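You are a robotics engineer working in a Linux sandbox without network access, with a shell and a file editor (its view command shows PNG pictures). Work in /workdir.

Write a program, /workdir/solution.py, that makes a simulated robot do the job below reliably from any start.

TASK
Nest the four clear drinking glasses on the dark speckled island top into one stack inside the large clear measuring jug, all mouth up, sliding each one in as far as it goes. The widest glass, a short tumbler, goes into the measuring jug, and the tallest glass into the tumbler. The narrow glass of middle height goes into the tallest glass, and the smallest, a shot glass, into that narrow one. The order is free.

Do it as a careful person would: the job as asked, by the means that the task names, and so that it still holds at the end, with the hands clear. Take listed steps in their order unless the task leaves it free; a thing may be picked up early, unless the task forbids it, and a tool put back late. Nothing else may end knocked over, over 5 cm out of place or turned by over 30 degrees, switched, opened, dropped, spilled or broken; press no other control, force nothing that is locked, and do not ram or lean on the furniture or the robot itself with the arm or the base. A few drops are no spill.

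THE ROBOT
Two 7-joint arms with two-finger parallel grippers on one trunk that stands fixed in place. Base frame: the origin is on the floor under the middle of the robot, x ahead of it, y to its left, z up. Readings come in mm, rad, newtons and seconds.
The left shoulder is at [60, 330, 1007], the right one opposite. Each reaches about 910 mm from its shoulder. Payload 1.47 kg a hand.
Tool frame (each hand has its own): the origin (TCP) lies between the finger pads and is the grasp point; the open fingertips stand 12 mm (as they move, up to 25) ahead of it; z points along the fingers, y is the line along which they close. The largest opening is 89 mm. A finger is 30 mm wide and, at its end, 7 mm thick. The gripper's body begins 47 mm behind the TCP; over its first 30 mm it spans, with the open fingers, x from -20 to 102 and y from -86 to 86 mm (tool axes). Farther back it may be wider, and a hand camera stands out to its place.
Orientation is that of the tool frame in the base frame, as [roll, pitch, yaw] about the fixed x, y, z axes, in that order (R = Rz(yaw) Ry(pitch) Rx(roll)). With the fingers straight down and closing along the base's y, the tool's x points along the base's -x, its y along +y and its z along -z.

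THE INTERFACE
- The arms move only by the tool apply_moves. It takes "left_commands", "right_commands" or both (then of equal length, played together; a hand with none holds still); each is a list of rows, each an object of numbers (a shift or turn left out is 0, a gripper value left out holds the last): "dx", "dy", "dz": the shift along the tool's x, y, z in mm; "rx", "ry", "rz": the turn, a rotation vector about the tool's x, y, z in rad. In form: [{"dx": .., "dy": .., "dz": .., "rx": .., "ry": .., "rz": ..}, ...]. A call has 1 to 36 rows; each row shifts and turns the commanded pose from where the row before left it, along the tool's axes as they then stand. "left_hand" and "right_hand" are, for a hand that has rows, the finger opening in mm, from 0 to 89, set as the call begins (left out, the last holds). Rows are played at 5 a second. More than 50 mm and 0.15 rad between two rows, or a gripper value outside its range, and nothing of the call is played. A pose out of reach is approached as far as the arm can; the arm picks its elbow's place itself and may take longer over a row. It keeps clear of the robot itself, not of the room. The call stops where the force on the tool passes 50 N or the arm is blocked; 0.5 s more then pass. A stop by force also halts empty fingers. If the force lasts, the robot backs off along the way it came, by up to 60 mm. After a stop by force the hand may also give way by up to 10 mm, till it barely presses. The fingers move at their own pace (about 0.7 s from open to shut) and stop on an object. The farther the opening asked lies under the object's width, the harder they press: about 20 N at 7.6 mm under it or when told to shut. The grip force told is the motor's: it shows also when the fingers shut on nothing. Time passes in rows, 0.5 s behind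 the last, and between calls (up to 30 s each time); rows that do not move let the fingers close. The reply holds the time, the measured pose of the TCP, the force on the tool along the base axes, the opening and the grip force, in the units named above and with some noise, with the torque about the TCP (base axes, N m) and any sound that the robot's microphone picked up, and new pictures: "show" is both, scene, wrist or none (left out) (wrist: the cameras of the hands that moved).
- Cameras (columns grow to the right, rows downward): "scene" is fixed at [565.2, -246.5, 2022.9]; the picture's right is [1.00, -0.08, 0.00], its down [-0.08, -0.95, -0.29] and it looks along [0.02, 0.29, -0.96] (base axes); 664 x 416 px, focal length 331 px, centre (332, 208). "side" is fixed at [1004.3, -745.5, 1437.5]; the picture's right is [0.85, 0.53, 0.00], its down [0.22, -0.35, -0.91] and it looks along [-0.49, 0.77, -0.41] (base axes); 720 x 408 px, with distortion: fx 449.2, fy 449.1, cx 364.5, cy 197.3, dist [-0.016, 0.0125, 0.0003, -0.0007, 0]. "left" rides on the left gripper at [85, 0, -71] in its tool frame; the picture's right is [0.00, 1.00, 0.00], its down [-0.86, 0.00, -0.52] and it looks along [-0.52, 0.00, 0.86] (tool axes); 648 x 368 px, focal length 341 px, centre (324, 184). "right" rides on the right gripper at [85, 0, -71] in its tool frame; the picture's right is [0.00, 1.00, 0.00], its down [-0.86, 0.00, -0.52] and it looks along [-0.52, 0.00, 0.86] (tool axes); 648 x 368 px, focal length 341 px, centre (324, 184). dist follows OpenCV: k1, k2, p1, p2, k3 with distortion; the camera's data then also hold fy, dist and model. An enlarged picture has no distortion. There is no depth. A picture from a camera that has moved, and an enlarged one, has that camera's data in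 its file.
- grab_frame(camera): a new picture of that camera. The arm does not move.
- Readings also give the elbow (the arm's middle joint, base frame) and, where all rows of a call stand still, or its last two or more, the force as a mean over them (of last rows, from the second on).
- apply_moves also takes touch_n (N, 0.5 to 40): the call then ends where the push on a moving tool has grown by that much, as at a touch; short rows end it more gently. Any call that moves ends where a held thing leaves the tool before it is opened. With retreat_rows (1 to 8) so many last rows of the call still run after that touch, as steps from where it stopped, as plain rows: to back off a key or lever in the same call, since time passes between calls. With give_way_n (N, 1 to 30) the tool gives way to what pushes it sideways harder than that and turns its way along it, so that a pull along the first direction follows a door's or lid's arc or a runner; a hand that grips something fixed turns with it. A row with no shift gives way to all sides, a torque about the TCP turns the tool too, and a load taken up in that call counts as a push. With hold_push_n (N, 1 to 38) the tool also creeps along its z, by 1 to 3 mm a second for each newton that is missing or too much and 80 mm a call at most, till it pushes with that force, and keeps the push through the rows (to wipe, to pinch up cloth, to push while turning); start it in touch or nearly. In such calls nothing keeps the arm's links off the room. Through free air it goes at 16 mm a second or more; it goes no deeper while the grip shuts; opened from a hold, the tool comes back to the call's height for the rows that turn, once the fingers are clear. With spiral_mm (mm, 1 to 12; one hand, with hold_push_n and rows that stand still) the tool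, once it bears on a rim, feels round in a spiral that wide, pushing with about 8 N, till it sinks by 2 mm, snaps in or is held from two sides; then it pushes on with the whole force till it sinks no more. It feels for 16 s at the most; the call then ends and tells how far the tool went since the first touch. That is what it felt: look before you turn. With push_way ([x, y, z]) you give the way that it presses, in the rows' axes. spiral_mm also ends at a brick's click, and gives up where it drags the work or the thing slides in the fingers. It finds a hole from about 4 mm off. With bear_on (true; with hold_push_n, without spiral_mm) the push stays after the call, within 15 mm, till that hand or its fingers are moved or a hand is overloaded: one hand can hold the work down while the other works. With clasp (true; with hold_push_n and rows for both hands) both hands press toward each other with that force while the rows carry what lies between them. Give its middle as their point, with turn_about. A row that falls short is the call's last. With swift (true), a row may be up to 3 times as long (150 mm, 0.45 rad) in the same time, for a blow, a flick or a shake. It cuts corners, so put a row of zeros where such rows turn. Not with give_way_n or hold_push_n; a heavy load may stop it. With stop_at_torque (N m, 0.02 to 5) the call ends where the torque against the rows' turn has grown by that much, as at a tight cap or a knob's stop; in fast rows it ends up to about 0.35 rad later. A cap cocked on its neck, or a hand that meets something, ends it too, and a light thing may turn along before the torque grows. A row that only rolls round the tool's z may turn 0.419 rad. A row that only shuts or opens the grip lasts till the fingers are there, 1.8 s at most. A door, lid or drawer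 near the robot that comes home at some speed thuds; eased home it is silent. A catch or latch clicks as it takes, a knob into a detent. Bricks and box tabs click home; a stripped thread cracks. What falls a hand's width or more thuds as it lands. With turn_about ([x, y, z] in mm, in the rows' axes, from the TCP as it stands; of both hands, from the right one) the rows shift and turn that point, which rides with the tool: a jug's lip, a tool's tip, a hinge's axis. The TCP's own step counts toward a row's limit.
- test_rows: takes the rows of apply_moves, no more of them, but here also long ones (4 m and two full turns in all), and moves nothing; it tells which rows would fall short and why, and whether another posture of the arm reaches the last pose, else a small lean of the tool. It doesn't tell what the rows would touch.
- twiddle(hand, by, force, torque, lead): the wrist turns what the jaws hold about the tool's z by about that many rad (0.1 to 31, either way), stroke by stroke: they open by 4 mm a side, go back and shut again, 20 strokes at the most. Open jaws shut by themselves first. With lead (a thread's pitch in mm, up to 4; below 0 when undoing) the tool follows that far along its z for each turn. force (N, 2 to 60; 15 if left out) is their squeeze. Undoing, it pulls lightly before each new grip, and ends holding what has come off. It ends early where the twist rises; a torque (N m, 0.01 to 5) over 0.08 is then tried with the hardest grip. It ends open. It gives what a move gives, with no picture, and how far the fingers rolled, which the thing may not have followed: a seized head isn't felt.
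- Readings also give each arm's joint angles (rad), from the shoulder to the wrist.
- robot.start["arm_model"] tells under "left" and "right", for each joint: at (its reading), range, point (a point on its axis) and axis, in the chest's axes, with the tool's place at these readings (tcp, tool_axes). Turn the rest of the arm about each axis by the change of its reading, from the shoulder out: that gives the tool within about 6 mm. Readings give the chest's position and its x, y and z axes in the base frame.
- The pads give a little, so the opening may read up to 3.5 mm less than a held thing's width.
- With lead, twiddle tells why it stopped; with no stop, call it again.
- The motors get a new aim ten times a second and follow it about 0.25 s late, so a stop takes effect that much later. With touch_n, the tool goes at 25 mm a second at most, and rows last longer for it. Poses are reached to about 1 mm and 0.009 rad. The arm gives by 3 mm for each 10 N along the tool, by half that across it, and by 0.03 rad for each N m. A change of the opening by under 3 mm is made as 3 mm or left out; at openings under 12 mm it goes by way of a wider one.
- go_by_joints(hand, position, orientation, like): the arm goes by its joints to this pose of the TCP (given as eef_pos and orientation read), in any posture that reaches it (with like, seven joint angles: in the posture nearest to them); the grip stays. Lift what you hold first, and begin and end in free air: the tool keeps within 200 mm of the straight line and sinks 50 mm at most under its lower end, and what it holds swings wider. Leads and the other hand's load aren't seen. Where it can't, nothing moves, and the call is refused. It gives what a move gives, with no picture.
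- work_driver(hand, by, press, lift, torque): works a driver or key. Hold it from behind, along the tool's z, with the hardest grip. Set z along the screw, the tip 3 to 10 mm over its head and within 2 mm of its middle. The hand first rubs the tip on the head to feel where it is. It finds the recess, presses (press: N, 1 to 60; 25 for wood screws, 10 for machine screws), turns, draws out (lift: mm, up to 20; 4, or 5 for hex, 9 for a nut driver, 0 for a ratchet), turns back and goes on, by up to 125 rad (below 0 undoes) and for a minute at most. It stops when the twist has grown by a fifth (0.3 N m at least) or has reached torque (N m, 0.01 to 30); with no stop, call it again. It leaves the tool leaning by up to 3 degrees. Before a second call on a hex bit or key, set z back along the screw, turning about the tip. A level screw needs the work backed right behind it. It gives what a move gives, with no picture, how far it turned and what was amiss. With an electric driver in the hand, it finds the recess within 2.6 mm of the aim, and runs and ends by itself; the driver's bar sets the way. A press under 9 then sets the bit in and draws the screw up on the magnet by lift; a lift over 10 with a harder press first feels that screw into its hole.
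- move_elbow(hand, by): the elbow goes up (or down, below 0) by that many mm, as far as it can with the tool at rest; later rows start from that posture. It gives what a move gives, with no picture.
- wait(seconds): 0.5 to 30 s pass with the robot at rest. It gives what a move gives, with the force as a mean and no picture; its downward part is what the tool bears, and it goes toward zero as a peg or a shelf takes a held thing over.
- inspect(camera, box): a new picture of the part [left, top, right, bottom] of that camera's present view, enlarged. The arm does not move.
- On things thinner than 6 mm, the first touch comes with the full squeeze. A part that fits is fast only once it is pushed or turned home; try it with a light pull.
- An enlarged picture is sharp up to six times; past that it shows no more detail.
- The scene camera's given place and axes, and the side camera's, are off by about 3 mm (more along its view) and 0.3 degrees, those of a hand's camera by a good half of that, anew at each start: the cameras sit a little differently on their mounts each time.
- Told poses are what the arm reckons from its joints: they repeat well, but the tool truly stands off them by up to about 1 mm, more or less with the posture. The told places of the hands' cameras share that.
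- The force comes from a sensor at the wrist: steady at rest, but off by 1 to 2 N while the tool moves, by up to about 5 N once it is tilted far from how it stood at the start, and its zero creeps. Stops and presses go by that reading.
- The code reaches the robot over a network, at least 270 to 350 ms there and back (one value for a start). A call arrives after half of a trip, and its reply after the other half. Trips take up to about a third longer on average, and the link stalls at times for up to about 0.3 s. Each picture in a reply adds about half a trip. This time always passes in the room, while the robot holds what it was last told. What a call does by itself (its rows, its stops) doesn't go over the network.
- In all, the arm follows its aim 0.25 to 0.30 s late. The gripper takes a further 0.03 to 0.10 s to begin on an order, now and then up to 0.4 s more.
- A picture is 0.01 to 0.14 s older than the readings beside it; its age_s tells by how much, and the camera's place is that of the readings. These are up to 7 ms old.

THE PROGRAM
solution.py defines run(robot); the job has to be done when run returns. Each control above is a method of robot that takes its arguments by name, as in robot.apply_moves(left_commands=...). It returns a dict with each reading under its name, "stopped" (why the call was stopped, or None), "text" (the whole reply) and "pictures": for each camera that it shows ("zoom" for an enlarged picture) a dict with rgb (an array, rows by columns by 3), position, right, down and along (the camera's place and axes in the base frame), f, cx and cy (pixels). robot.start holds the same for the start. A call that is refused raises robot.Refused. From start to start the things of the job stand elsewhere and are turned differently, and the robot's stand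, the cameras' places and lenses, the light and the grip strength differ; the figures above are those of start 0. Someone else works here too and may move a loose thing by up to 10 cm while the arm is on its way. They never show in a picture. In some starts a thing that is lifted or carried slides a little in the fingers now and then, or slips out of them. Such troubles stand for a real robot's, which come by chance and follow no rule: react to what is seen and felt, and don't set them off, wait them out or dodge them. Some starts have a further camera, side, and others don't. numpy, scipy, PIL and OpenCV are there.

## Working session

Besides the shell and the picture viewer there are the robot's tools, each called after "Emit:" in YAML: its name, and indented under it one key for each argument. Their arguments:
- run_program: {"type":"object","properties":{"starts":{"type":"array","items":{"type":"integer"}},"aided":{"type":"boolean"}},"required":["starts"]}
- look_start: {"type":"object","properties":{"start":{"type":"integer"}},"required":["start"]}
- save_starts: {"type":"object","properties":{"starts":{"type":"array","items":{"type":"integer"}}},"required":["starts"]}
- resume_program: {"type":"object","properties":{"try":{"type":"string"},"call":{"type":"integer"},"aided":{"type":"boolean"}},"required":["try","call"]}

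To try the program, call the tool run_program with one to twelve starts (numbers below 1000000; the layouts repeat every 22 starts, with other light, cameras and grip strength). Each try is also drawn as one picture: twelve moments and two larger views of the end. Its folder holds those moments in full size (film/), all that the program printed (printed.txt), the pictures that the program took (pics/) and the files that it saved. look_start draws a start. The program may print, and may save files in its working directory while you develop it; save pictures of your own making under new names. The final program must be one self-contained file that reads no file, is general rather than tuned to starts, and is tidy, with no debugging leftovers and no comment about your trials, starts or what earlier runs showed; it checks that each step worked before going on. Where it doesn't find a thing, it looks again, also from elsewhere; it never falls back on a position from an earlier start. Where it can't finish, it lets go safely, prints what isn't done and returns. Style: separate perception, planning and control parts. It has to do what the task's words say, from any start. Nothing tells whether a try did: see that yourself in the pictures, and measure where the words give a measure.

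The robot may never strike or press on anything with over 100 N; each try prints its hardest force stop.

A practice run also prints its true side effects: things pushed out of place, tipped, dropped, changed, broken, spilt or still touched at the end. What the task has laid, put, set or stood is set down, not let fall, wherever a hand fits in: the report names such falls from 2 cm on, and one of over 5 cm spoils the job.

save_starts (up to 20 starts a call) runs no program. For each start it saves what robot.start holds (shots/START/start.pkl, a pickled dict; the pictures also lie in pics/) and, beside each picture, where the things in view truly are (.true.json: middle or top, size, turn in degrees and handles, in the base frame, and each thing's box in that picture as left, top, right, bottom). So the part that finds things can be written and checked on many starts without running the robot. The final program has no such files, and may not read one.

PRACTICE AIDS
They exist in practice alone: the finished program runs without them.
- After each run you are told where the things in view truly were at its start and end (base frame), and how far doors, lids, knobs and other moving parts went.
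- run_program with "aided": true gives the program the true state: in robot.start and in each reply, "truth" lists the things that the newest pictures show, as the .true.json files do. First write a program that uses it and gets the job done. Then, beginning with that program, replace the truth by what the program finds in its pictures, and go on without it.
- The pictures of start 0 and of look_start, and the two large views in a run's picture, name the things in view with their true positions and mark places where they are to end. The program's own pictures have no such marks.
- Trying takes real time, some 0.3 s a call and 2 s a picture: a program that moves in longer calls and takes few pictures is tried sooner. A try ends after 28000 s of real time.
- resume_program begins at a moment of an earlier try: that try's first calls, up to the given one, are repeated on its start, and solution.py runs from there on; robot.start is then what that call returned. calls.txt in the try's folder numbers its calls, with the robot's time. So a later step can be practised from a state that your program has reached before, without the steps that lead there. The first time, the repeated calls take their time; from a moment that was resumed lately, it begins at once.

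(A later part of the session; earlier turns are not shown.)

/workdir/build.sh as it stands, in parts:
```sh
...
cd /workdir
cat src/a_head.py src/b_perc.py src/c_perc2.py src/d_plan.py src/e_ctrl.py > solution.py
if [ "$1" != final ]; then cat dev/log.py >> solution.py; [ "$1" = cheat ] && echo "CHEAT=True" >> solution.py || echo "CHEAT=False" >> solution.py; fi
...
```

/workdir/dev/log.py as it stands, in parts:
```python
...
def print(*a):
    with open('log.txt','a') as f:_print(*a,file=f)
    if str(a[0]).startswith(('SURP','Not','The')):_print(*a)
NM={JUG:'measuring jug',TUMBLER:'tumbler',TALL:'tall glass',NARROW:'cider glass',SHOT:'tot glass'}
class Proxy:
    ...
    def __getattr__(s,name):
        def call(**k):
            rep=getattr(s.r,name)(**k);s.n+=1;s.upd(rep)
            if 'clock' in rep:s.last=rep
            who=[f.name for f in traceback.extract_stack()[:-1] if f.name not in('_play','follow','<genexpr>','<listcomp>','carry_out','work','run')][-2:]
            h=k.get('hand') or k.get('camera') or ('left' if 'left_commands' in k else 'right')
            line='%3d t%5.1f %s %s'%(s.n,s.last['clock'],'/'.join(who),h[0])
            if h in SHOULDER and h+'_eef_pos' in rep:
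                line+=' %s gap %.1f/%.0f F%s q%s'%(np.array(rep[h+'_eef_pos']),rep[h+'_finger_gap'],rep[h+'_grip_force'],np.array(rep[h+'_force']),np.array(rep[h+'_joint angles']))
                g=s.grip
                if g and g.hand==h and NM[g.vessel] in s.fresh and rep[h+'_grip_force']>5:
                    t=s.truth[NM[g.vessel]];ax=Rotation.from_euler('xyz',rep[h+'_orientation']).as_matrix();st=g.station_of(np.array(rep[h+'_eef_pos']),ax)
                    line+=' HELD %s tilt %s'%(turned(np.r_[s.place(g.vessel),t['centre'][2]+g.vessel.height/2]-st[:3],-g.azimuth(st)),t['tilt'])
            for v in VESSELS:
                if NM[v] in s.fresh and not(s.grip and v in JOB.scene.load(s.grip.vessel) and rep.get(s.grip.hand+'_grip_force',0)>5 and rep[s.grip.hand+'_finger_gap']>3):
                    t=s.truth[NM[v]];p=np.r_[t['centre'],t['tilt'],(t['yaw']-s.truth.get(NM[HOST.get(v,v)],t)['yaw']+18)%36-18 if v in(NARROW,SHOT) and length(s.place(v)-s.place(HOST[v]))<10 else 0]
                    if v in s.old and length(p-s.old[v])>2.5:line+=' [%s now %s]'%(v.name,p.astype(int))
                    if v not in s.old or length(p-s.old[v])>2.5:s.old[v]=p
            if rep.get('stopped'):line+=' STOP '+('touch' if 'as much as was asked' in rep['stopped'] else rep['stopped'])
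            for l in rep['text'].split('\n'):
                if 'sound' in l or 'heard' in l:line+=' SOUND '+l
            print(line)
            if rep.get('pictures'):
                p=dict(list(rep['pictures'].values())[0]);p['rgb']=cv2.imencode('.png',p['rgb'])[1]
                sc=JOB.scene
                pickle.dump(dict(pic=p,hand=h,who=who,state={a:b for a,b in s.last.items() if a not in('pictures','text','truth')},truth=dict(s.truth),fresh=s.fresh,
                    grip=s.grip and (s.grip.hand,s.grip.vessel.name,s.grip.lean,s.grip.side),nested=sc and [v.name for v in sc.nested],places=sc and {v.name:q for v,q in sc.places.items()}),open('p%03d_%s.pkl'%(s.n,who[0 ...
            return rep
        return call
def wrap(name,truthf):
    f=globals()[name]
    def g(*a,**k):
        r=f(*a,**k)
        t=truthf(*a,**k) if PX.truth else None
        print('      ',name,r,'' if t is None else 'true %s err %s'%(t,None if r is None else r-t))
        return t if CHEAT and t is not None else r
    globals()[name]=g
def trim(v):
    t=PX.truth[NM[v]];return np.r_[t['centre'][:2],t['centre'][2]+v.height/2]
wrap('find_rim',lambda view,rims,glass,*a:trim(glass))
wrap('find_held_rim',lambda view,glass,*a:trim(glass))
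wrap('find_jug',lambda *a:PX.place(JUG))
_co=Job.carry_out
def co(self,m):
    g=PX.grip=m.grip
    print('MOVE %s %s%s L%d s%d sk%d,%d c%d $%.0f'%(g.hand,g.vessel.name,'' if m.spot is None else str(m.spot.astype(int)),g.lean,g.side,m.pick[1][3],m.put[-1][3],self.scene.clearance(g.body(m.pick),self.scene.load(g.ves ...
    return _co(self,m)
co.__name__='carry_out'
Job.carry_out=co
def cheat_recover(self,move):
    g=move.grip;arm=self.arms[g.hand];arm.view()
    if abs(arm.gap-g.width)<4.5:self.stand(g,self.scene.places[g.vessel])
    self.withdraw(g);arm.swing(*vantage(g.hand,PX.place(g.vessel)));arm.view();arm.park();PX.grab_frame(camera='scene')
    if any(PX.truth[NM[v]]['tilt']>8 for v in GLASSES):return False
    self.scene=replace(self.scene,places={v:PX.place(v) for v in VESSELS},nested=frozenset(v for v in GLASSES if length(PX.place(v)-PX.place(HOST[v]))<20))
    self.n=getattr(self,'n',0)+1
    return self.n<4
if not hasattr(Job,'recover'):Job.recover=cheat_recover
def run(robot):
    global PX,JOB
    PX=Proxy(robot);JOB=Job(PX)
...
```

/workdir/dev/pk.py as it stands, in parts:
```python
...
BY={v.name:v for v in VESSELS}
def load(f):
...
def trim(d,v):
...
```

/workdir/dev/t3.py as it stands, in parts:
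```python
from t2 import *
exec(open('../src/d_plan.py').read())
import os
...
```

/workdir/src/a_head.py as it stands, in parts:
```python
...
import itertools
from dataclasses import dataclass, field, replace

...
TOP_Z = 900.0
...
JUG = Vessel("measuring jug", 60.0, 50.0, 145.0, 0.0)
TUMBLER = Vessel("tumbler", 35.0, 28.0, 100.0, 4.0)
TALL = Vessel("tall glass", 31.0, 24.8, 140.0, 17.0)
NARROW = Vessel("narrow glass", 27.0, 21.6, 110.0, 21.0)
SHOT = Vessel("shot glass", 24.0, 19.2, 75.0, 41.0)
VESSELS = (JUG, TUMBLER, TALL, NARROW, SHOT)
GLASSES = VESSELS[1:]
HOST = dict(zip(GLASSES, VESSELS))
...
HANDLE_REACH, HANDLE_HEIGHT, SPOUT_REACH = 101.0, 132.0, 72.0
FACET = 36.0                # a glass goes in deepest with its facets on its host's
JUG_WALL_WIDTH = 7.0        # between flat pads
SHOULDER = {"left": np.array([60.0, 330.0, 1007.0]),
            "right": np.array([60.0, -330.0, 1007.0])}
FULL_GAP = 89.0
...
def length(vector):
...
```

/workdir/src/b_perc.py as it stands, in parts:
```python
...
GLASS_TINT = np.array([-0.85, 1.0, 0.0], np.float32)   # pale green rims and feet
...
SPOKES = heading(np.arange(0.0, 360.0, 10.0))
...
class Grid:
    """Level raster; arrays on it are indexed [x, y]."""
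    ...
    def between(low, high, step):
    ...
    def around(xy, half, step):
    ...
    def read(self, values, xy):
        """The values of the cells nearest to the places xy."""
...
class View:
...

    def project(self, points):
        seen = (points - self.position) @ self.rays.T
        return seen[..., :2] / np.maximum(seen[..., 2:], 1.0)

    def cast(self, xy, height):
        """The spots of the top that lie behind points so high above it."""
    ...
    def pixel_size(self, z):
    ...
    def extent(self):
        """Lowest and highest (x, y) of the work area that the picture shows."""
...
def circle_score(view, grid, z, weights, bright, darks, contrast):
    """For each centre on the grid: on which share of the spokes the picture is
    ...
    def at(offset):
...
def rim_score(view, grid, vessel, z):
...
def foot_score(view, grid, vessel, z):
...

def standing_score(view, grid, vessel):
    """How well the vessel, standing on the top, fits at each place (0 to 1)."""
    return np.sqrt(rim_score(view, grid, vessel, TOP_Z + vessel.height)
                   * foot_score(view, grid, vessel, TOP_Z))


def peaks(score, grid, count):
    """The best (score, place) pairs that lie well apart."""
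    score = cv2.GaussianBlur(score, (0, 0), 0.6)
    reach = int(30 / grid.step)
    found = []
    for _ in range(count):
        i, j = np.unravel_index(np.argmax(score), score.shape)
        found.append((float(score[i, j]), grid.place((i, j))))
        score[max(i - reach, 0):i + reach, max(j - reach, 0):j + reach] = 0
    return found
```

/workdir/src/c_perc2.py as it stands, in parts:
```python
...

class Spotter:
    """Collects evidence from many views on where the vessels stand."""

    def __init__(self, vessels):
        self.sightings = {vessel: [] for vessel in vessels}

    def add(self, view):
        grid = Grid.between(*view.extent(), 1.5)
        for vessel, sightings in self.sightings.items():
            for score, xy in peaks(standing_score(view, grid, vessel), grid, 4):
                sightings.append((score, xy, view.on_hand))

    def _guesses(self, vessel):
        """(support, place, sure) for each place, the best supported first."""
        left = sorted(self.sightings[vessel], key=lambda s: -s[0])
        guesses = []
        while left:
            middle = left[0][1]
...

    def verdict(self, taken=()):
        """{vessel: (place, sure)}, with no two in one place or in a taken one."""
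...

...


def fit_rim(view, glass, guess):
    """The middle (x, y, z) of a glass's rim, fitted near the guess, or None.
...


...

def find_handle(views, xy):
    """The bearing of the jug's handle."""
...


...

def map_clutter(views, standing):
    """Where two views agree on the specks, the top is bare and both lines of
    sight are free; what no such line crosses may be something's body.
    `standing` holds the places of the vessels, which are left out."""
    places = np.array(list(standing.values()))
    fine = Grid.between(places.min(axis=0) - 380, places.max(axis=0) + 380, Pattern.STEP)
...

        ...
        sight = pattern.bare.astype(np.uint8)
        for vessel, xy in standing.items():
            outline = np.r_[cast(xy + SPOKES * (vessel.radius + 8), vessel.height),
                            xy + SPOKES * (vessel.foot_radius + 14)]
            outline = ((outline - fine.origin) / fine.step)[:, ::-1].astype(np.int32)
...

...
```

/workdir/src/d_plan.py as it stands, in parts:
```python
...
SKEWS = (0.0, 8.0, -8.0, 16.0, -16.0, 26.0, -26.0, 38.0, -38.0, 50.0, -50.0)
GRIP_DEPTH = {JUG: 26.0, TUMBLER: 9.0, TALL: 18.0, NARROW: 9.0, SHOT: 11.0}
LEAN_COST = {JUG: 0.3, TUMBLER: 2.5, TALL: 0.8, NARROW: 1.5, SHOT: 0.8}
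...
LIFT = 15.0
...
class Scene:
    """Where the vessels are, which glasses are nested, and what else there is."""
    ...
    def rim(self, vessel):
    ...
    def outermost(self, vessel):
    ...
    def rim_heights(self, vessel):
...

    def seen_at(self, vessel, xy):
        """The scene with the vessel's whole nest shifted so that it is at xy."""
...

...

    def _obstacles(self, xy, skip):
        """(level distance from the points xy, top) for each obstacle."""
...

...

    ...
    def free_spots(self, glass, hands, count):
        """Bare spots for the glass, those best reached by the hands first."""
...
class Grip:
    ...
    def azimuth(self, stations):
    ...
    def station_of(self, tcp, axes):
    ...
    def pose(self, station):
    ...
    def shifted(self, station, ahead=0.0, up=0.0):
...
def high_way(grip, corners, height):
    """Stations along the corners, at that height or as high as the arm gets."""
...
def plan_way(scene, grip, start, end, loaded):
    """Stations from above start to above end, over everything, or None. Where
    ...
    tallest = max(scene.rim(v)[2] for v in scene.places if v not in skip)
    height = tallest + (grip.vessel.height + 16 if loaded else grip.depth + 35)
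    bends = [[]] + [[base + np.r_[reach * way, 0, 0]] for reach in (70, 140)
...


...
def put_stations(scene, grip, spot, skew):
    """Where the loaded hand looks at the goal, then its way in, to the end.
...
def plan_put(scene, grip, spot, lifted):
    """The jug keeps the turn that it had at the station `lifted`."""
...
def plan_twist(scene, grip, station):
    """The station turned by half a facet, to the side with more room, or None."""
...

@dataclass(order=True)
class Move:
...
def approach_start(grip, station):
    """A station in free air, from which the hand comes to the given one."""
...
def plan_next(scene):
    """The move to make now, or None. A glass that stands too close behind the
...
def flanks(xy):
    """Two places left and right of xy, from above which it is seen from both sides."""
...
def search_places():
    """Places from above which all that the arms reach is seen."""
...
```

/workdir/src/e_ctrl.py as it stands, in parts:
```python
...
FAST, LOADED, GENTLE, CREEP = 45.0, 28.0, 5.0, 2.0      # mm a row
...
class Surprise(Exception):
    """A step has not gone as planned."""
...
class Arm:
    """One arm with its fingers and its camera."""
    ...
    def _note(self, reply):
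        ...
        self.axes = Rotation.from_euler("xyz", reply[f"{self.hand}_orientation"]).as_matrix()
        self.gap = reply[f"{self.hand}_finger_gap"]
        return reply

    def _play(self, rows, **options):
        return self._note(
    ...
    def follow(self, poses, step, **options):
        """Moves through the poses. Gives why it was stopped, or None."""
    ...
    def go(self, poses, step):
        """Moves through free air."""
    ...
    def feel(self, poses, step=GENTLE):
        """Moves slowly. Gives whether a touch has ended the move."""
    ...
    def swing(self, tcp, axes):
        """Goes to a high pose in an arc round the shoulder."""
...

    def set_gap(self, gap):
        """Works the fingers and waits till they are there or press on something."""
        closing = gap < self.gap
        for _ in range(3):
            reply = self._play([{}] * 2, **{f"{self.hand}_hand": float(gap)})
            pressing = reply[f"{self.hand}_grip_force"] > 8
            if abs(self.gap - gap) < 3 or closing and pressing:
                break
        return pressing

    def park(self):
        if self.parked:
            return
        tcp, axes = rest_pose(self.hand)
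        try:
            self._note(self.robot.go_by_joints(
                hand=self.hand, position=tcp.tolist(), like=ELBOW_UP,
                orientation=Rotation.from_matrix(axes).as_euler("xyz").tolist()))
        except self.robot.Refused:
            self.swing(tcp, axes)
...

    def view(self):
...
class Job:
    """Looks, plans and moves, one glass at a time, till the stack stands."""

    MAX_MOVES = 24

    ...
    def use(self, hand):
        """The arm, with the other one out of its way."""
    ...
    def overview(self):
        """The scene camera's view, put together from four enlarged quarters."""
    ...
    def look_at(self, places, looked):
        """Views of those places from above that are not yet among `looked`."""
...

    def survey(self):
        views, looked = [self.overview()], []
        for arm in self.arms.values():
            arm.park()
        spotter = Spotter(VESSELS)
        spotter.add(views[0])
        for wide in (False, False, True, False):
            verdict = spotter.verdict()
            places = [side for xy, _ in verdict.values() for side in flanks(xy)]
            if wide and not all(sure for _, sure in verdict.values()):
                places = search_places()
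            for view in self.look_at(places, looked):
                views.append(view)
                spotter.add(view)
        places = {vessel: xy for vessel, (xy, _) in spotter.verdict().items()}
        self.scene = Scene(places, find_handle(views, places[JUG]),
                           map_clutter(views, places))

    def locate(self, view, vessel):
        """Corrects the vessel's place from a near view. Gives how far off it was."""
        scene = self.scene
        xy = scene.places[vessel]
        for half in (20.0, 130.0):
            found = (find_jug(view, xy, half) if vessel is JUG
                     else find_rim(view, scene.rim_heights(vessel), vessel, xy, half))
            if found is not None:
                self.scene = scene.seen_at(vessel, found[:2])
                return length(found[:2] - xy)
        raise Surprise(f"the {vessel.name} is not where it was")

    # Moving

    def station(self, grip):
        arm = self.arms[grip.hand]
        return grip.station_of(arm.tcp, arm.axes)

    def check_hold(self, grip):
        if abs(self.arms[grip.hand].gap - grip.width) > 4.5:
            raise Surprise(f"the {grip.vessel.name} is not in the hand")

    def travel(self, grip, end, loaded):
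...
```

```bash
cd /workdir && cp -r src src_v1 && python - <<'E'
import re
b=open('src/b_perc.py').read()
b=b.replace('''def standing_score(view, grid, vessel):
    """How well the vessel, standing on the top, fits at each place (0 to 1)."""
    return np.sqrt(rim_score(view, grid, vessel, TOP_Z + vessel.height)
                   * foot_score(view, grid, vessel, TOP_Z))
''','''def standing_score(view, grid, vessel):
    """How well the vessel, standing on the top, fits at each place (0 to 1)."""
    return np.sqrt(rim_score(view, grid, vessel, TOP_Z + vessel.height)
                   * foot_score(view, grid, vessel, TOP_Z))


def band_score(view, grid, rims):
    """The same for a nest of glasses, given as {glass: height of its rim}. Its
    upper rims merge into one band, of which only the two edges are tested."""
    beyond = 0.8 + 1.2 * max(view.pixel_size(max(rims.values())), grid.step)

    def edge(glass, radius, way):
        return circle_score(view, grid, rims[glass] - 1, GLASS_TINT, radius - 1.3 * way,
                            [radius + beyond * way], 14.0)

    band = [glass for glass, z in rims.items() if z > max(rims.values()) - 25]
    outer = edge(band[0], band[0].ring_radius + RIM_WIDTH / 2, 1)
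    inner = edge(band[-1], band[-1].ring_radius - RIM_WIDTH / 2, -1)
    play = int(1.5 / grid.step) if len(band) > 1 else 0
    return np.sqrt(outer * ndimage.maximum_filter(inner, 2 * play + 1))
''')
open('src/b_perc.py','w').write(b)
a=open('src/a_head.py').read()
a=a.replace('FACET = 36.0 ','RIM_WIDTH = 3.0\nFACET = 36.0 ')
open('src/a_head.py','w').write(a)
c=open('src/c_perc2.py').read()
i=c.index('def fit_rim');j=c.index('def find_handle')
c=c[:i]+'''def best_band(view, rims, grid):
    """(sharpness, score, place) of the best fit of a nest's rims on the grid."""
    score = band_score(view, grid, rims)
    sharpness, place = peaks(cv2.GaussianBlur(score, (0, 0), 1.2), grid, 1)[0]
    return sharpness, float(grid.read(score, place)), place


def find_rim(view, rims, xy, half):
    """Where a glass or a nest of glasses stands, if that is near xy, or None."""
    _, score, place = best_band(view, rims, Grid.around(xy, half, 0.7))
    return place if score > (0.45 if length(place - xy) < 20 else 0.6) else None


def find_held_rim(view, rims, xy):
    """How far (x, y, z) the glasses in the hand are from where they are taken
    to be, or None if they can't be made out."""
    grid = Grid.around(xy, 12.0, 0.7)
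    fits = [(*best_band(view, {glass: z + shift for glass, z in rims.items()}, grid), shift)
            for shift in np.arange(6.0, -20.0, -2.0)]
    _, score, place, shift = max(fits, key=lambda fit: fit[0])
    return np.r_[place - xy, shift] if score > 0.4 else None


def find_jug(view, xy, half, empty=True):
    """Where the jug stands, if that is near xy, or None."""
    grid = Grid.around(xy, half, 0.8)
    score = rim_score(view, grid, JUG, TOP_Z + JUG.height)
    if empty:
        foot = ndimage.maximum_filter(foot_score(view, grid, JUG, TOP_Z), 3)
        score = 0.65 * score + 0.35 * foot
    best, place = peaks(score, grid, 1)[0]
    return place if best > 0.5 else None


'''+c[j:]
open('src/c_perc2.py','w').write(c)
E
cat > dev/t9.py <<'E'
exec(open('/workdir/dev/pk.py').read().split("if __name__")[0])
for f in sorted(sum([glob.glob(a+'/p*.pkl') for a in sys.argv[1:]],[])):
    kind=f.split('_',2)[2][:-4]
    if kind not in('nest','take','check_placed'):continue
    d=load(f);v=BY[d['grip'][1]]
    sc=Scene({BY[k]:p for k,p in d['places'].items()},0,None,frozenset(BY[n] for n in d['nested']))
    line=''
    if kind=='nest':
        t=trim(d,v);rims={g:z-sc.rim(v)[2]+t[2] for g,z in sc.rim_heights(v).items()}
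        r=find_held_rim(d['view'],rims,t[:2])
        line+=' held %s %d %s %.2f'%(v.name[:4],len(rims),r,best_band(d['view'],{g:z+(0 if r is None else r[2]) for g,z in rims.items()},Grid.around(t[:2],12,.7))[1])
    if sc.outermost(HOST[v] if kind=='nest' else v) is JUG:
        t=trim(d,JUG)[:2];g=Grid.around(t,130,.8);rs=rim_score(d['view'],g,JUG,1045.)
        if TUMBLER not in sc.nested:rs=.65*rs+.35*ndimage.maximum_filter(foot_score(d['view'],g,JUG,TOP_Z),3)
        p=peaks(rs,g,2)
        line+=' JUG empty%d %.2f %s next %.2f'%(TUMBLER not in sc.nested,p[0][0],p[0][1]-t,p[1][0])
    if line:print(f[9:-4].ljust(26),d['hand'][0],line)
E
python dev/t9.py runs/012_start9 runs/014_start*
```

```text
start9/p033_take           r  JUG empty1 0.88 [-2.  -1.2] next 0.27
start9/p044_check_placed   r  JUG empty1 0.83 [-2. -2.] next 0.30
start9/p072_take           r  JUG empty1 0.83 [-2.   0.4] next 0.34
start9/p083_check_placed   r  JUG empty1 0.84 [-2.8  1.2] next 0.28
start9/p101_nest           l  held shot 1 [ 0.6 -0.8  4. ] 0.68
start9/p103_nest           l  held shot 1 [-0.1 -0.1  4. ] 0.65
start9/p125_nest           r  held tumb 1 [-0.1 -0.1 -2. ] 0.85 JUG empty1 0.77 [-2.8  0.4] next 0.61
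start9/p127_nest           r  held tumb 1 [-0.8 -0.1 -2. ] 0.82 JUG empty1 0.77 [-2.   0.4] next 0.70
start9/p134_check_placed   r  JUG empty0 0.54 [-2.8 -0.4] next 0.34
start9/p150_nest           r  held tall 1 [-0.8 -0.1 -2. ] 0.79 JUG empty0 0.74 [-2.8 -0.4] next 0.40
start9/p152_nest           r  held tall 1 [-0.1  0.6 -2. ] 0.81 JUG empty0 0.81 [-2.   0.4] next 0.46
start9/p158_check_placed   r  JUG empty0 0.76 [-1.2 -0.4] next 0.34
start9/p174_nest           r  held narr 2 [-0.1  1.3 -4. ] 0.89 JUG empty0 0.68 [-5.2  0.4] next 0.51
start9/p176_nest           r  held narr 2 [ 0.6  0.6 -4. ] 0.91 JUG empty0 0.58 [-3.6 -3.6] next 0.42
start9/p181_check_placed   r  JUG empty0 0.41 [-2.8  1.2] next 0.35
start0/p036_nest           r  held narr 1 [-1.5 -1.5  2. ] 0.76
start1/p039_nest           l  held tumb 1 [0.6 2.  0. ] 0.77 JUG empty1 0.67 [0.4 2. ] next 0.61
start1/p045_check_placed   l  JUG empty0 0.36 [ -4.4 -51.6] next 0.31
start1/p059_nest           r  held tall 1 [-0.1 -0.1 -2. ] 0.60 JUG empty0 0.67 [-0.4 -1.2] next 0.48
start1/p065_check_placed   r  JUG empty0 0.39 [ 52.4 116.4] next 0.37
start1/p079_nest           l  held narr 1 [-0.1  1.3  0. ] 0.79 JUG empty0 0.58 [1.2 3.6] next 0.48
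start1/p088_check_placed   l  JUG empty0 0.34 [30.8 38. ] next 0.32
start1/p102_nest           r  held shot 1 [-0.8  0.6  2. ] 0.76 JUG empty0 0.51 [ 0.4 -2. ] next 0.43
start1/p111_check_placed   r  JUG empty0 0.38 [ 53.2 121.2] next 0.34
start14/p033_nest          r  held tumb 1 [ 1.3 -0.8  2. ] 0.80 JUG empty1 0.78 [ 0.4 -0.4] next 0.50
start14/p041_check_placed  r  JUG empty0 0.47 [-18. -38.] next 0.35
start2/p035_nest           l  held tumb 1 [ 2.  -0.8 -4. ] 0.87 JUG empty1 0.74 [ 1.2 -1.2] next 0.67
start2/p041_check_placed   l  JUG empty0 0.43 [-0.4  0.4] next 0.39
start2/p055_nest           r  held tall 1 [ 2.   1.3 -2. ] 0.60 JUG empty0 0.66 [-1.2  1.2] next 0.41
start2/p061_check_placed   r  JUG empty0 0.47 [0.4 0.4] next 0.31
start2/p075_nest           l  held narr 1 [ 1.3 -0.8 -2. ] 0.97 JUG empty0 0.78 [ 0.4 -0.4] next 0.55
start2/p084_check_placed   l  JUG empty0 0.43 [0.4 1.2] next 0.42
start2/p098_nest           r  held shot 1 [1.3 0.6 0. ] 0.80 JUG empty0 0.75 [-1.2  1.2] next 0.44
start2/p114_check_placed   r  JUG empty0 0.39 [ 10.8 -34. ] next 0.37
start4/p062_nest           l  held shot 1 [-0.8  1.3  6. ] 0.68
start4/p084_nest           l  held narr 2 [-0.1  1.3  4. ] 0.84
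start5/p029_take           r  JUG empty1 0.89 [-2.   0.4] next 0.29
start5/p037_check_placed   r  JUG empty1 0.81 [-2.   1.2] next 0.29
start5/p060_take           r  JUG empty1 0.90 [-0.4  2. ] next 0.30
start5/p068_check_placed   r  JUG empty1 0.80 [-0.4  1.2] next 0.33
start5/p083_nest           l  held shot 1 [-0.1 -0.1 -2. ] 0.62
start5/p113_nest           r  held tumb 1 [-1.5  2.   0. ] 0.73 JUG empty1 0.71 [-1.2  1.2] next 0.57
start5/p119_check_placed   r  JUG empty0 0.44 [-2.8  2. ] next 0.29
start5/p132_nest           r  held tall 1 [-1.5  2.  -2. ] 0.69 JUG empty0 0.62 [-2.  2.] next 0.38
start5/p138_check_placed   r  JUG empty0 0.85 [-2.  2.] next 0.32
start5/p151_nest           r  held narr 2 [-0.1  2.   0. ] 0.84 JUG empty0 0.72 [-2.  2.] next 0.49
start5/p160_check_placed   r  JUG empty0 0.43 [-1.2  2. ] next 0.34
start7/p032_take           l  JUG empty1 0.98 [ 0.4 -1.2] next 0.30
start7/p040_check_placed   l  JUG empty1 0.89 [-0.4 -1.2] next 0.28
start7/p065_take           l  JUG empty1 0.90 [ 0.4 -1.2] next 0.30
start7/p073_check_placed   l  JUG empty1 0.88 [ 0.4 -1.2] next 0.26
start7/p086_nest           l  held narr 1 [-0.1 -1.5  2. ] 0.78
start7/p109_nest           r  held shot 1 [-0.8 -0.8 -2. ] 0.80
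start7/p138_nest           r  held tumb 1 [ 0.6 -0.1 -2. ] 0.87 JUG empty1 0.69 [-1.2  0.4] next 0.61
start7/p146_check_placed   r  JUG empty0 0.47 [ 12.4 -25.2] next 0.42
start7/p160_nest           l  held tall 3 [-0.8 -1.5  2. ] 0.82 JUG empty0 0.68 [-118.   -2.] next 0.48
start8/p039_nest           l  held narr 1 [-1.5 -0.8  2. ] 0.80
start8/p069_nest           r  held shot 1 [ 3.4 -0.1  4. ] 0.63
start8/p091_nest           r  held tumb 1 [ 1.3 -1.5  2. ] 0.61 JUG empty1 0.59 [ 2.  -0.4] next 0.48
start8/p099_check_placed   r  JUG empty0 0.46 [ 18.8 -25.2] next 0.37
```

```bash
cd /workdir && python - <<'E'
def sub(f,a,b):
    s=open('src/'+f).read();assert s.count(a)==1,(f,a,s.count(a));open('src/'+f,'w').write(s.replace(a,b))
def cut(f,a,z,b):
    s=open('src/'+f).read();i=s.index(a);j=s.index(z,i) if z else len(s);open('src/'+f,'w').write(s[:i]+b+s[j:])
open('dev/ed.py','w').write('''def sub(f,a,b):
    f=f if '/' in f else 'src/'+f
    s=open(f).read();assert s.count(a)==1,(f,a,s.count(a));open(f,'w').write(s.replace(a,b))
def cut(f,a,z,b):
    f=f if '/' in f else 'src/'+f
    s=open(f).read();i=s.index(a);j=s.index(z,i) if z else len(s);open(f,'w').write(s[:i]+b+s[j:])
''')
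sub('b_perc.py','''    def project(self, points):''','''    def hide_rim(self, middle, radius):
        ring = self.project(middle + np.pad(SPOKES, ((0, 0), (0, 1))) * radius)
        width = int(2 * RIM_WIDTH * self.f / length(middle - self.position))
        hidden = np.zeros(self.rgb.shape[:2], np.uint8)
        cv2.polylines(hidden, [np.rint(ring).astype(np.int32)], True, 1, width)
        self.rgb[hidden > 0] = np.nan

    def project(self, points):''')
cut('c_perc2.py','class Spotter','    def _guesses','''class Spotter:
    """Collects evidence from many views on where the vessels stand. `nests`
    gives, for each vessel sought, the rim heights of the glasses of its nest."""

    def __init__(self, nests):
        self.nests = nests
        self.sightings = {vessel: [] for vessel in nests}

    def add(self, view):
        grid = Grid.between(*view.extent(), 1.5)
        for vessel, rims in self.nests.items():
            fit = (band_score(view, grid, rims) if len(rims) > 1
                   else standing_score(view, grid, vessel))
            self.sightings[vessel] += [(*peak, view.on_hand) for peak in peaks(fit, grid, 4)]

''')
cut('c_perc2.py','    def verdict','def best_band','''    def verdict(self):
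        """{vessel: (place, sure)}. No two share a place, but for jug and tumbler."""
        def merit(choice):
            pairs = itertools.combinations(zip(self.nests, choice), 2)
            clashes = sum(length(a[1] - b[1]) < 42 and (one, other) != (JUG, TUMBLER)
                          for (one, a), (other, b) in pairs)
            return sum(guess[0] ** 3 for guess in choice) - 10 * clashes

        best = max(itertools.product(*map(self._guesses, self.nests)), key=merit)
        return {vessel: guess[1:] for vessel, guess in zip(self.nests, best)}


''')
sub('c_perc2.py','''def map_clutter(views, standing):''','def map_clutter(views, rims):')
sub('c_perc2.py','''    `standing` holds the places of the vessels, which are left out."""
    places = np.array(list(standing.values()))''','''    `rims` holds the middles of the rims of the vessels, which are left out."""
    places = np.array([rim[:2] for rim in rims.values()])''')
sub('c_perc2.py','''        for vessel, xy in standing.items():
            outline = np.r_[cast(xy + SPOKES * (vessel.radius + 8), vessel.height),
                            xy + SPOKES * (vessel.foot_radius + 14)]''','''        for vessel, rim in rims.items():
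            outline = np.r_[cast(rim[:2] + SPOKES * (vessel.radius + 8), rim[2] - TOP_Z),
                            rim[:2] + SPOKES * (vessel.foot_radius + 14)]''')
sub('c_perc2.py','''    for vessel, xy in standing.items():
        hidden &= np.linalg.norm(cells - xy, axis=-1) > vessel.radius + 20''','''    for vessel, rim in rims.items():
        hidden &= np.linalg.norm(cells - rim[:2], axis=-1) > vessel.radius + 20''')
sub('d_plan.py','GRIP_DEPTH = {JUG: 26.0, TUMBLER: 9.0, TALL: 18.0, NARROW: 9.0, SHOT: 11.0}','GRIP_DEPTH = {JUG: 26.0, TUMBLER: 18.0, TALL: 24.0, NARROW: 18.0, SHOT: 18.0}')
cut('d_plan.py','    def seen_at','    def _obstacles','''    def visible_nests(self):
        """{vessel: rim heights} for the empty jug and each outermost glass."""
        first = TUMBLER if TUMBLER in self.nested else JUG
        return {v: self.rim_heights(v) for v in VESSELS
                if v is first or v in GLASSES and v not in self.nested}

    def seen_at(self, vessel, xy):
        """The scene with the vessel's whole nest shifted so that it is at xy."""
        shift = xy - self.places[vessel]
        places = {**self.places, **{v: self.places[v] + shift for v in self.nest(vessel)}}
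        aside = self.jug_home is not None and length(places[JUG] - self.jug_home) > 22
        return replace(self, places=places, jug_home=self.jug_home if aside else None)

    def moved(self, vessel, xy, nested=False):
        """The scene after the vessel has been brought to xy, into its host or not."""
        scene = replace(self, nested=self.nested - {vessel}).seen_at(vessel, xy)
        return replace(scene, nested=self.nested | {vessel}) if nested else scene

''')
sub('d_plan.py','grip.vessel.height + 16 if loaded','grip.vessel.height + 23 if loaded')

sub('e_ctrl.py','''        self.gap = reply[f"{self.hand}_finger_gap"]
''','''        self.gap = reply[f"{self.hand}_finger_gap"]
        self.pressing = reply[f"{self.hand}_grip_force"] > 8
        self.joints = reply[f"{self.hand}_joint angles"]
''')
cut('e_ctrl.py','    def set_gap','    def park','''    def set_gap(self, gap):
        """Works the fingers and waits till they are there or press on something.
        Gives whether they are there."""
        closing = gap < self.gap
        for _ in range(3):
            self._play([{}] * 2, **{f"{self.hand}_hand": float(np.clip(gap, 0, FULL_GAP))})
            if abs(self.gap - gap) < 1.0:
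                return True
            if closing and self.pressing:
                break
        return False

    def raise_elbow(self):
        """Brings back an elbow that has swung aside, before a joint runs out."""
        if abs(self.joints[2]) > 0.6:
            with suppress(self.robot.Refused):
                self._note(self.robot.move_elbow(hand=self.hand, by=150.0))

''')
sub('a_head.py','from dataclasses','from contextlib import suppress\nfrom dataclasses')
cut('e_ctrl.py','    MAX_MOVES = 24','    def use','''    MAX_MOVES, MAX_SURPRISES = 30, 8

    def __init__(self, robot):
        self.robot = robot
        self.arms = {hand: Arm(robot, hand) for hand in SHOULDER}
        self.scene = Scene(dict.fromkeys(VESSELS, np.zeros(2)), 0.0, None)

''')
cut('e_ctrl.py','    def survey',None,'''    def survey(self):
        """Finds the vessels and all else afresh, searching more widely if need be."""
        for arm in self.arms.values():
            arm.park()
        views, looked = [self.overview()], []
        spotter = Spotter(self.scene.visible_nests())
        spotter.add(views[0])
        for wide in (False, False, True, False):
            verdict = spotter.verdict()
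            places = [side for xy, _ in verdict.values() for side in flanks(xy)]
            if wide and not all(sure for _, sure in verdict.values()):
                places = search_places()
            for view in self.look_at(places, looked):
                views.append(view)
                spotter.add(view)
        scene = self.scene
        for vessel, (xy, _) in spotter.verdict().items():
            scene = scene.seen_at(vessel, xy)
        if length(scene.places[TUMBLER] - scene.places[JUG]) < JUG.foot_radius:
            scene = scene.moved(TUMBLER, scene.places[TUMBLER], nested=True)
        self.scene = replace(scene, handle=find_handle(views, scene.places[JUG]),
                             clutter=map_clutter(views, {v: scene.rim(v) for v in VESSELS}))

    def locate(self, view, vessel):
        """Corrects the vessel's place from a near view. Gives how far off it was."""
        scene = self.scene
        xy = scene.places[vessel]
        for half in (16.0, 130.0):
            found = (find_jug(view, xy, half) if vessel is JUG
                     else find_rim(view, scene.rim_heights(vessel), xy, half))
            if found is not None:
                self.scene = scene.seen_at(vessel, found)
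                return length(found - xy)
        raise Surprise(f"the {vessel.name} is not where it should be")

    def measure_load(self, view, grip):
        """How far the held glass is from its planned place in the hand. The
        view is left blind to that glass, so that it shows what is behind."""
        middle = self.station(grip)[:3]
        lift = middle[2] - self.scene.rim(grip.vessel)[2]
        rims = {g: z + lift for g, z in self.scene.rim_heights(grip.vessel).items()}
        offset = find_held_rim(view, rims, middle[:2])
        if offset is None:
            offset = np.zeros(3)
        for glass, z in rims.items():
            view.hide_rim(np.r_[middle[:2], z - 1] + offset, glass.ring_radius)
        return np.r_[offset[:2], min(offset[2], 0.0)]

    # Moving

    def station(self, grip):
        arm = self.arms[grip.hand]
        return grip.station_of(arm.tcp, arm.axes)

    def holds(self, grip):
        arm = self.arms[grip.hand]
        return arm.pressing and abs(arm.gap - grip.width) < 4.5

    def check_hold(self, grip):
        if not self.holds(grip):
            raise Surprise(f"the {grip.vessel.name} is not in the hand")

    def rise(self, grip, height, step=CREEP):
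        station = grip.shifted(self.station(grip), up=height)
        self.arms[grip.hand].follow([grip.pose(station)], step)

    def travel(self, grip, end, loaded):
        """Goes up, across and down to a station."""
        arm = self.arms[grip.hand]
        way = plan_way(self.scene, grip, self.station(grip), end, loaded)
        if way is None:
            raise Surprise(f"no way is free for the {grip.hand} hand")
        rising = way[0][2] > self.station(grip)[2] + 3
        for leg in (way[:1], way[1:]) if rising else (way,):
            arm.raise_elbow()
            arm.go([grip.pose(station) for station in leg], LOADED if loaded else FAST)
        if way[-1][2] > end[2] + 8 and arm.feel([grip.pose(end)]):
            raise Surprise(f"the {grip.hand} hand has met something")

    def withdraw(self, grip):
        """Takes the empty hand up and back into free air."""
        arm, station = self.arms[grip.hand], self.station(grip)
        free = approach_start(grip, station)
        way = high_way(grip, [station, free], max(free[2], station[2]))
        for leg in (way[:1], way[1:]):
            arm.follow([grip.pose(station) for station in leg], LOADED)
        arm.raise_elbow()

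    def take(self, move):
        """Grips and lifts the vessel. Gives False if it stands elsewhere now."""
        grip, (hover, grasp, _) = move.grip, move.pick
        arm = self.use(grip.hand)
        arm.set_gap(grip.open_gap)
        arm.swing(*grip.pose(approach_start(grip, hover)))
        self.travel(grip, hover, False)
        if self.locate(arm.view(), grip.vessel) > 10:
            return False
        if grip.vessel is JUG and self.scene.jug_home is None:
            self.scene = replace(self.scene, jug_home=self.scene.places[JUG])
        grasp = grip.station(self.scene.rim(grip.vessel), grip.azimuth(grasp))
        if arm.feel([grip.pose(grip.shifted(grasp, up=grip.depth + 3)), grip.pose(grasp)]):
            raise Surprise(f"the fingers have met the {grip.vessel.name}")
        arm.set_gap(0.0)
        self.check_hold(grip)
        arm.go([grip.pose(grip.shifted(grasp, -3.0, LIFT))], GENTLE)
        self.check_hold(grip)
        return True

    def let_go(self, grip):
        """Opens the fingers no more than it takes. If their links press on the
        jug's mouth they would lift it, so then they give way, and the hand rises."""
        arm = self.arms[grip.hand]
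        gap = arm.gap + (4.0 if grip.vessel is TUMBLER else 10.0)
        for _ in range(4):
            if arm.set_gap(gap):
                return
            arm.set_gap(arm.gap - 3.5)
            self.rise(grip, 4.0)

    def stand(self, grip, spot):
        """Sets the held vessel down on the top."""
        _, put = plan_put(self.scene, grip, spot, self.station(grip))
        if put is None:
            raise Surprise(f"the {grip.vessel.name} can't be set down there")
        if length(self.station(grip)[:2] - spot) > 8:
            self.travel(grip, put[0], True)
        self.check_hold(grip)
        self.lower(grip)
        if self.station(grip)[2] > put[0][2]:
            raise Surprise(f"the {grip.vessel.name} has met something")
        self.let_go(grip)
        self.scene = self.scene.moved(grip.vessel, self.station(grip)[:2])

    def lower(self, grip):
        """Lowers the held vessel straight down till it rests on something."""
        arm, station = self.arms[grip.hand], self.station(grip)
        for above, step in ((LIFT, GENTLE), (-8.0, CREEP)):
            drop = station[2] - TOP_Z - grip.vessel.height - above
            if drop > 3 and arm.feel([grip.pose(grip.shifted(station, up=-drop))], step):
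                break

    def aim(self, grip):
        """Brings the held glass over its host. Gives the stations of its way in."""
        arm, host = self.arms[grip.hand], HOST[grip.vessel]
        for _ in range(4):
            _, put = plan_put(self.scene, grip, None, None)
            if put is None:
                break
            self.travel(grip, put[0], True)
            view = arm.view()
            self.check_hold(grip)
            offset = self.measure_load(view, grip)
            if self.locate(view, host) < 10:
                put = put_stations(self.scene, grip, None, put[-1][3]) - np.r_[offset, 0.0]
                arm.go([grip.pose(put[1])], 15.0)
                return put[1:]
        raise Surprise(f"the {grip.hand} hand can't get at the {host.name}")

    def nest(self, grip):
        """Slides the held glass into its host."""
        arm, glass = self.arms[grip.hand], grip.vessel
        for _ in range(3):
            _, *way, end = self.aim(grip)
            near = grip.shifted(end, up=grip.depth + 16)
            touched = (arm.feel([grip.pose(station) for station in (*way, near)])
                       or arm.feel([grip.pose(grip.shifted(end, up=-12.0))], CREEP))
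            if touched and self.station(grip)[2] - end[2] < 40 or not self.holds(grip):
                break
        else:
            raise Surprise(f"the {glass.name} does not go in")
        if glass is TUMBLER:
            self.rise(grip, 3.0)
        if self.holds(grip):
            self.let_go(grip)
        self.scene = self.scene.moved(glass, self.station(grip)[:2], nested=True)
        if glass in (NARROW, SHOT):
            self.seat(grip)

    def seat(self, grip):
        """Feels whether the released glass still stands proud, wedged across its
        host's facets; then it is eased up, turned, and let slide in again."""
        arm, glass = self.arms[grip.hand], grip.vessel
        rims = self.scene.rim_heights(glass)
        level = max(rims[glass] + 6, *(z + 1.5 for g, z in rims.items()
                                       if g.radius > glass.radius))
        for _ in range(4):
            arm.set_gap(grip.width + 10)
            station = self.station(grip)
            station[2] = level + grip.depth
            arm.feel([grip.pose(station)])
            turn = plan_twist(self.scene, grip, grip.shifted(station, up=9.0))
            if turn is None or arm.set_gap(grip.width - 5):
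                break
            arm.set_gap(0.0)
            self.rise(grip, 9.0)
            arm.follow([grip.pose(np.r_[turn[:3], skew])
                        for skew in np.linspace(station[3], turn[3], 7)], CREEP)
            arm.feel([grip.pose(grip.shifted(turn, up=-14.0))], CREEP)
        arm.set_gap(grip.width + 10)

    def check_placed(self, grip):
        """Draws back and looks whether the vessel is as it has been put."""
        arm, vessel = self.arms[grip.hand], grip.vessel
        for station in plan_retreat(self.scene, grip, self.station(grip)):
            arm.follow([grip.pose(station)], 15.0)
        view = arm.view()
        self.locate(view, vessel)
        xy = self.scene.places[vessel]
        if (vessel is TUMBLER and vessel in self.scene.nested
                and find_jug(view, xy, 22.0, empty=False) is None):
            self.scene = self.scene.moved(TUMBLER, xy)
            raise Surprise("the jug is not seen round the tumbler")

    def carry_out(self, move):
        grip = move.grip
        if self.take(move):
            if move.spot is None:
                self.nest(grip)
            else:
                self.stand(grip, move.spot)
            self.check_placed(grip)
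        self.withdraw(grip)

    def recover(self, grip):
        """Gets the hand empty and into free air, whatever it was at."""
        vessel, scene = grip.vessel, self.scene
        for spot in (scene.places[vessel], *scene.free_spots(vessel, [grip.hand], 3)):
            if self.holds(grip):
                with suppress(Surprise):
                    self.stand(grip, spot)
        if self.holds(grip):
            self.lower(grip)
        if self.arms[grip.hand].pressing:
            self.let_go(grip)
        self.withdraw(grip)
        self.scene = replace(self.scene, failed=(*scene.failed, grip))

    def work(self):
        self.survey()
        surprises = 0
        for _ in range(self.MAX_MOVES):
            move = plan_next(self.scene)
            if move is None:
                break
            try:
                self.carry_out(move)
            except Surprise as surprise:
                print(f"Looking again: {surprise}.")
                self.recover(move.grip)
                surprises += 1
                if surprises == self.MAX_SURPRISES:
                    break
                self.survey()
        for arm in self.arms.values():
            arm.park()

    def report(self):
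        for glass in GLASSES:
            if glass not in self.scene.nested:
                print(f"Not done: the {glass.name} is not in the {HOST[glass].name}.")
        if self.scene.jug_home is not None:
            print("Not done: the measuring jug is not back in its place.")


def run(robot):
    job = Job(robot)
    job.work()
    job.report()
''')
sub('d_plan.py','''@dataclass(order=True)''','''def plan_retreat(scene, grip, station):
    """Stations that take the open hand up out of a nest and back for a look."""
    top = max(scene.rim(v)[2] for v in scene.nest(grip.vessel)) + grip.depth
    clear = np.r_[station[:2], top + 15, station[3]]
    return [clear, grip.shifted(clear, -40 * np.sin(np.radians(grip.lean)), 45.0)]


@dataclass(order=True)''')
# overlay
cut('dev/../dev/log.py'.replace('dev/../','../'),'def wrap','_co=','''def trim(v):
    t=PX.truth[NM[v]];return np.r_[t['centre'][:2],t['centre'][2]+v.height/2]
_loc=Job.locate
def locate(self,view,v):
    r=_loc(self,view,v)
    print('       locate',v.name,'moved %.1f'%r,'err %s'%(self.scene.places[v]-PX.place(v)) if PX.truth else self.scene.places[v]);return r
Job.locate=locate
_fh=find_held_rim
def find_held_rim(*a):
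    r=_fh(*a);print('       held',r);return r
_sv=Job.survey
_vd=Spotter.verdict
def verdict(s):
    global SP
    SP=s;return _vd(s)
Spotter.verdict=verdict
def survey(self):
    PX.grip=None;_sv(self)
    for v,(xy,sure) in SP.verdict().items():
        print('       survey',v.name,len(SP.nests[v]),xy,sure,[round(g[0],2) for g in SP._guesses(v)[:3]],'err %s'%(xy-PX.place(v)) if PX.truth else '')
    pickle.dump(dict(places={v.name:p for v,p in self.scene.places.items()},handle=self.scene.handle,nested=[v.name for v in self.scene.nested],home=self.scene.jug_home,grid=vars(self.scene.clutter.grid),distance=self.scene.clutter.distance,room=self.scene.clutter.room),open('s%03d.pkl'%PX.n,'wb'))
Job.survey=survey
''')
cut('../dev/log.py','    return _co(self,m)',None,'''    _co(self,m)
    if RESURVEY:self.survey()
co.__name__='carry_out'
Job.carry_out=co
def run(robot):
    global PX,JOB
    PX=Proxy(robot);JOB=Job(PX)
    JOB.work();JOB.report()
''')
sub('../dev/log.py',"('SURP','Not','The')","('Look','Not','The','Stop')")
sub('../dev/log.py',"s.grip and v in JOB","s.grip and 'clock' in rep and v in JOB")
E
cat > build.sh <<'E'
#!/bin/bash
# build.sh final | dev | resurvey
cd /workdir
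cat src/a_head.py src/b_perc.py src/c_perc2.py src/d_plan.py src/e_ctrl.py > solution.py
if [ "$1" != final ]; then cat dev/log.py >> solution.py; [ "$1" = resurvey ] && echo "RESURVEY=True" >> solution.py || echo "RESURVEY=False" >> solution.py; fi
python -c "import solution"
E
./build.sh dev; cat dev/t3.py; cat dev/base.py | head -30
```

```text
from t2 import *
exec(open('../src/d_plan.py').read())
import os
def scene_of(run):
    f='/tmp/sc_'+run.split('/')[-1]
    if not os.path.exists(f):
        V,tr=views(run);st={v:tpos(tr,v) for v in VESSELS};cl=map_clutter(V,st)
        pickle.dump(([st[v] for v in VESSELS],tr['measuring jug top']['yaw'],(cl.grid.origin,cl.grid.shape,cl.grid.step),cl.distance,cl.room),open(f,'wb'))
    p,h,g,d,r=pickle.load(open(f,'rb'))
    return Scene(dict(zip(VESSELS,p)),h,Clutter(Grid(*g),d,r))
def desc(sc,m):
    g=m.grip
    return '%s %s%s L%d s%d sk%d,%d c%d $%.0f'%(g.hand[0],g.vessel.name[:4],'' if m.spot is None else str(m.spot.astype(int)),g.lean,g.side,m.pick[1][3],m.put[-1][3],sc.clearance(g.body(m.pick),sc.load(g.vessel)),m.cost)
def play(sc):
    out=''
    for i in range(10):
        if len(sc.nested)==4:break
        m=plan_next(sc)
        if m is None:out+=' | FAIL';break
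        out+=' | '+desc(sc,m);sc=m.outcome(sc)
    return out
if __name__=='__main__':
  for run in sorted(glob.glob('../runs/009_*')):
    sc=scene_of(run);t0=time.time();o=play(sc)
    print(run[-7:],'%.1fs'%(time.time()-t0),o)
import numpy as np, cv2, pickle, json
from scipy.spatial.transform import Rotation as Rot
np.set_printoptions(precision=2,suppress=True,linewidth=200)
def toolR(az,pitch,roll=0.0):
    """pitch 0: down, camera towards az; pitch>0: fingers lean towards az"""
    a=np.radians(az);p=np.radians(pitch)
    u=np.array([np.cos(a),np.sin(a),0]);up=np.array([0,0,1.])
    z=u*np.sin(p)-up*np.cos(p); x=u*np.cos(p)+up*np.sin(p)
    return np.c_[x,np.cross(z,x),z]@Rot.from_rotvec([0,0,np.radians(roll)]).as_matrix()
class B:
    def __init__(s,robot):
        s.r=robot;s.s=robot.start;s.n=0;s.truth={}
        s.upd(robot.start)
    def upd(s,rep):
        if 'left_eef_pos' in rep: s.s=rep
        t=rep.get('truth')
        if t:
            if isinstance(t,dict): t=t.get('things',[])
            for k in t:
                if 'centre' in k: s.truth[k['name']]=k
                else: s.truth[k['name']+' top']=k
        return rep
    def pose(s,h):
        return np.array(s.s[h+'_eef_pos'],float),Rot.from_euler('xyz',s.s[h+'_orientation']).as_matrix()
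    def rows(s,h,p,R,step=40,rs=0.13):
        p0,R0=s.pose(h)
        if R is None:R=R0
        rv=Rot.from_matrix(R0.T@R).as_rotvec()
        n=int(max(1,np.ceil(np.linalg.norm(p-p0)/step),np.ceil(np.linalg.norm(rv)/rs)))
        out=[]
```

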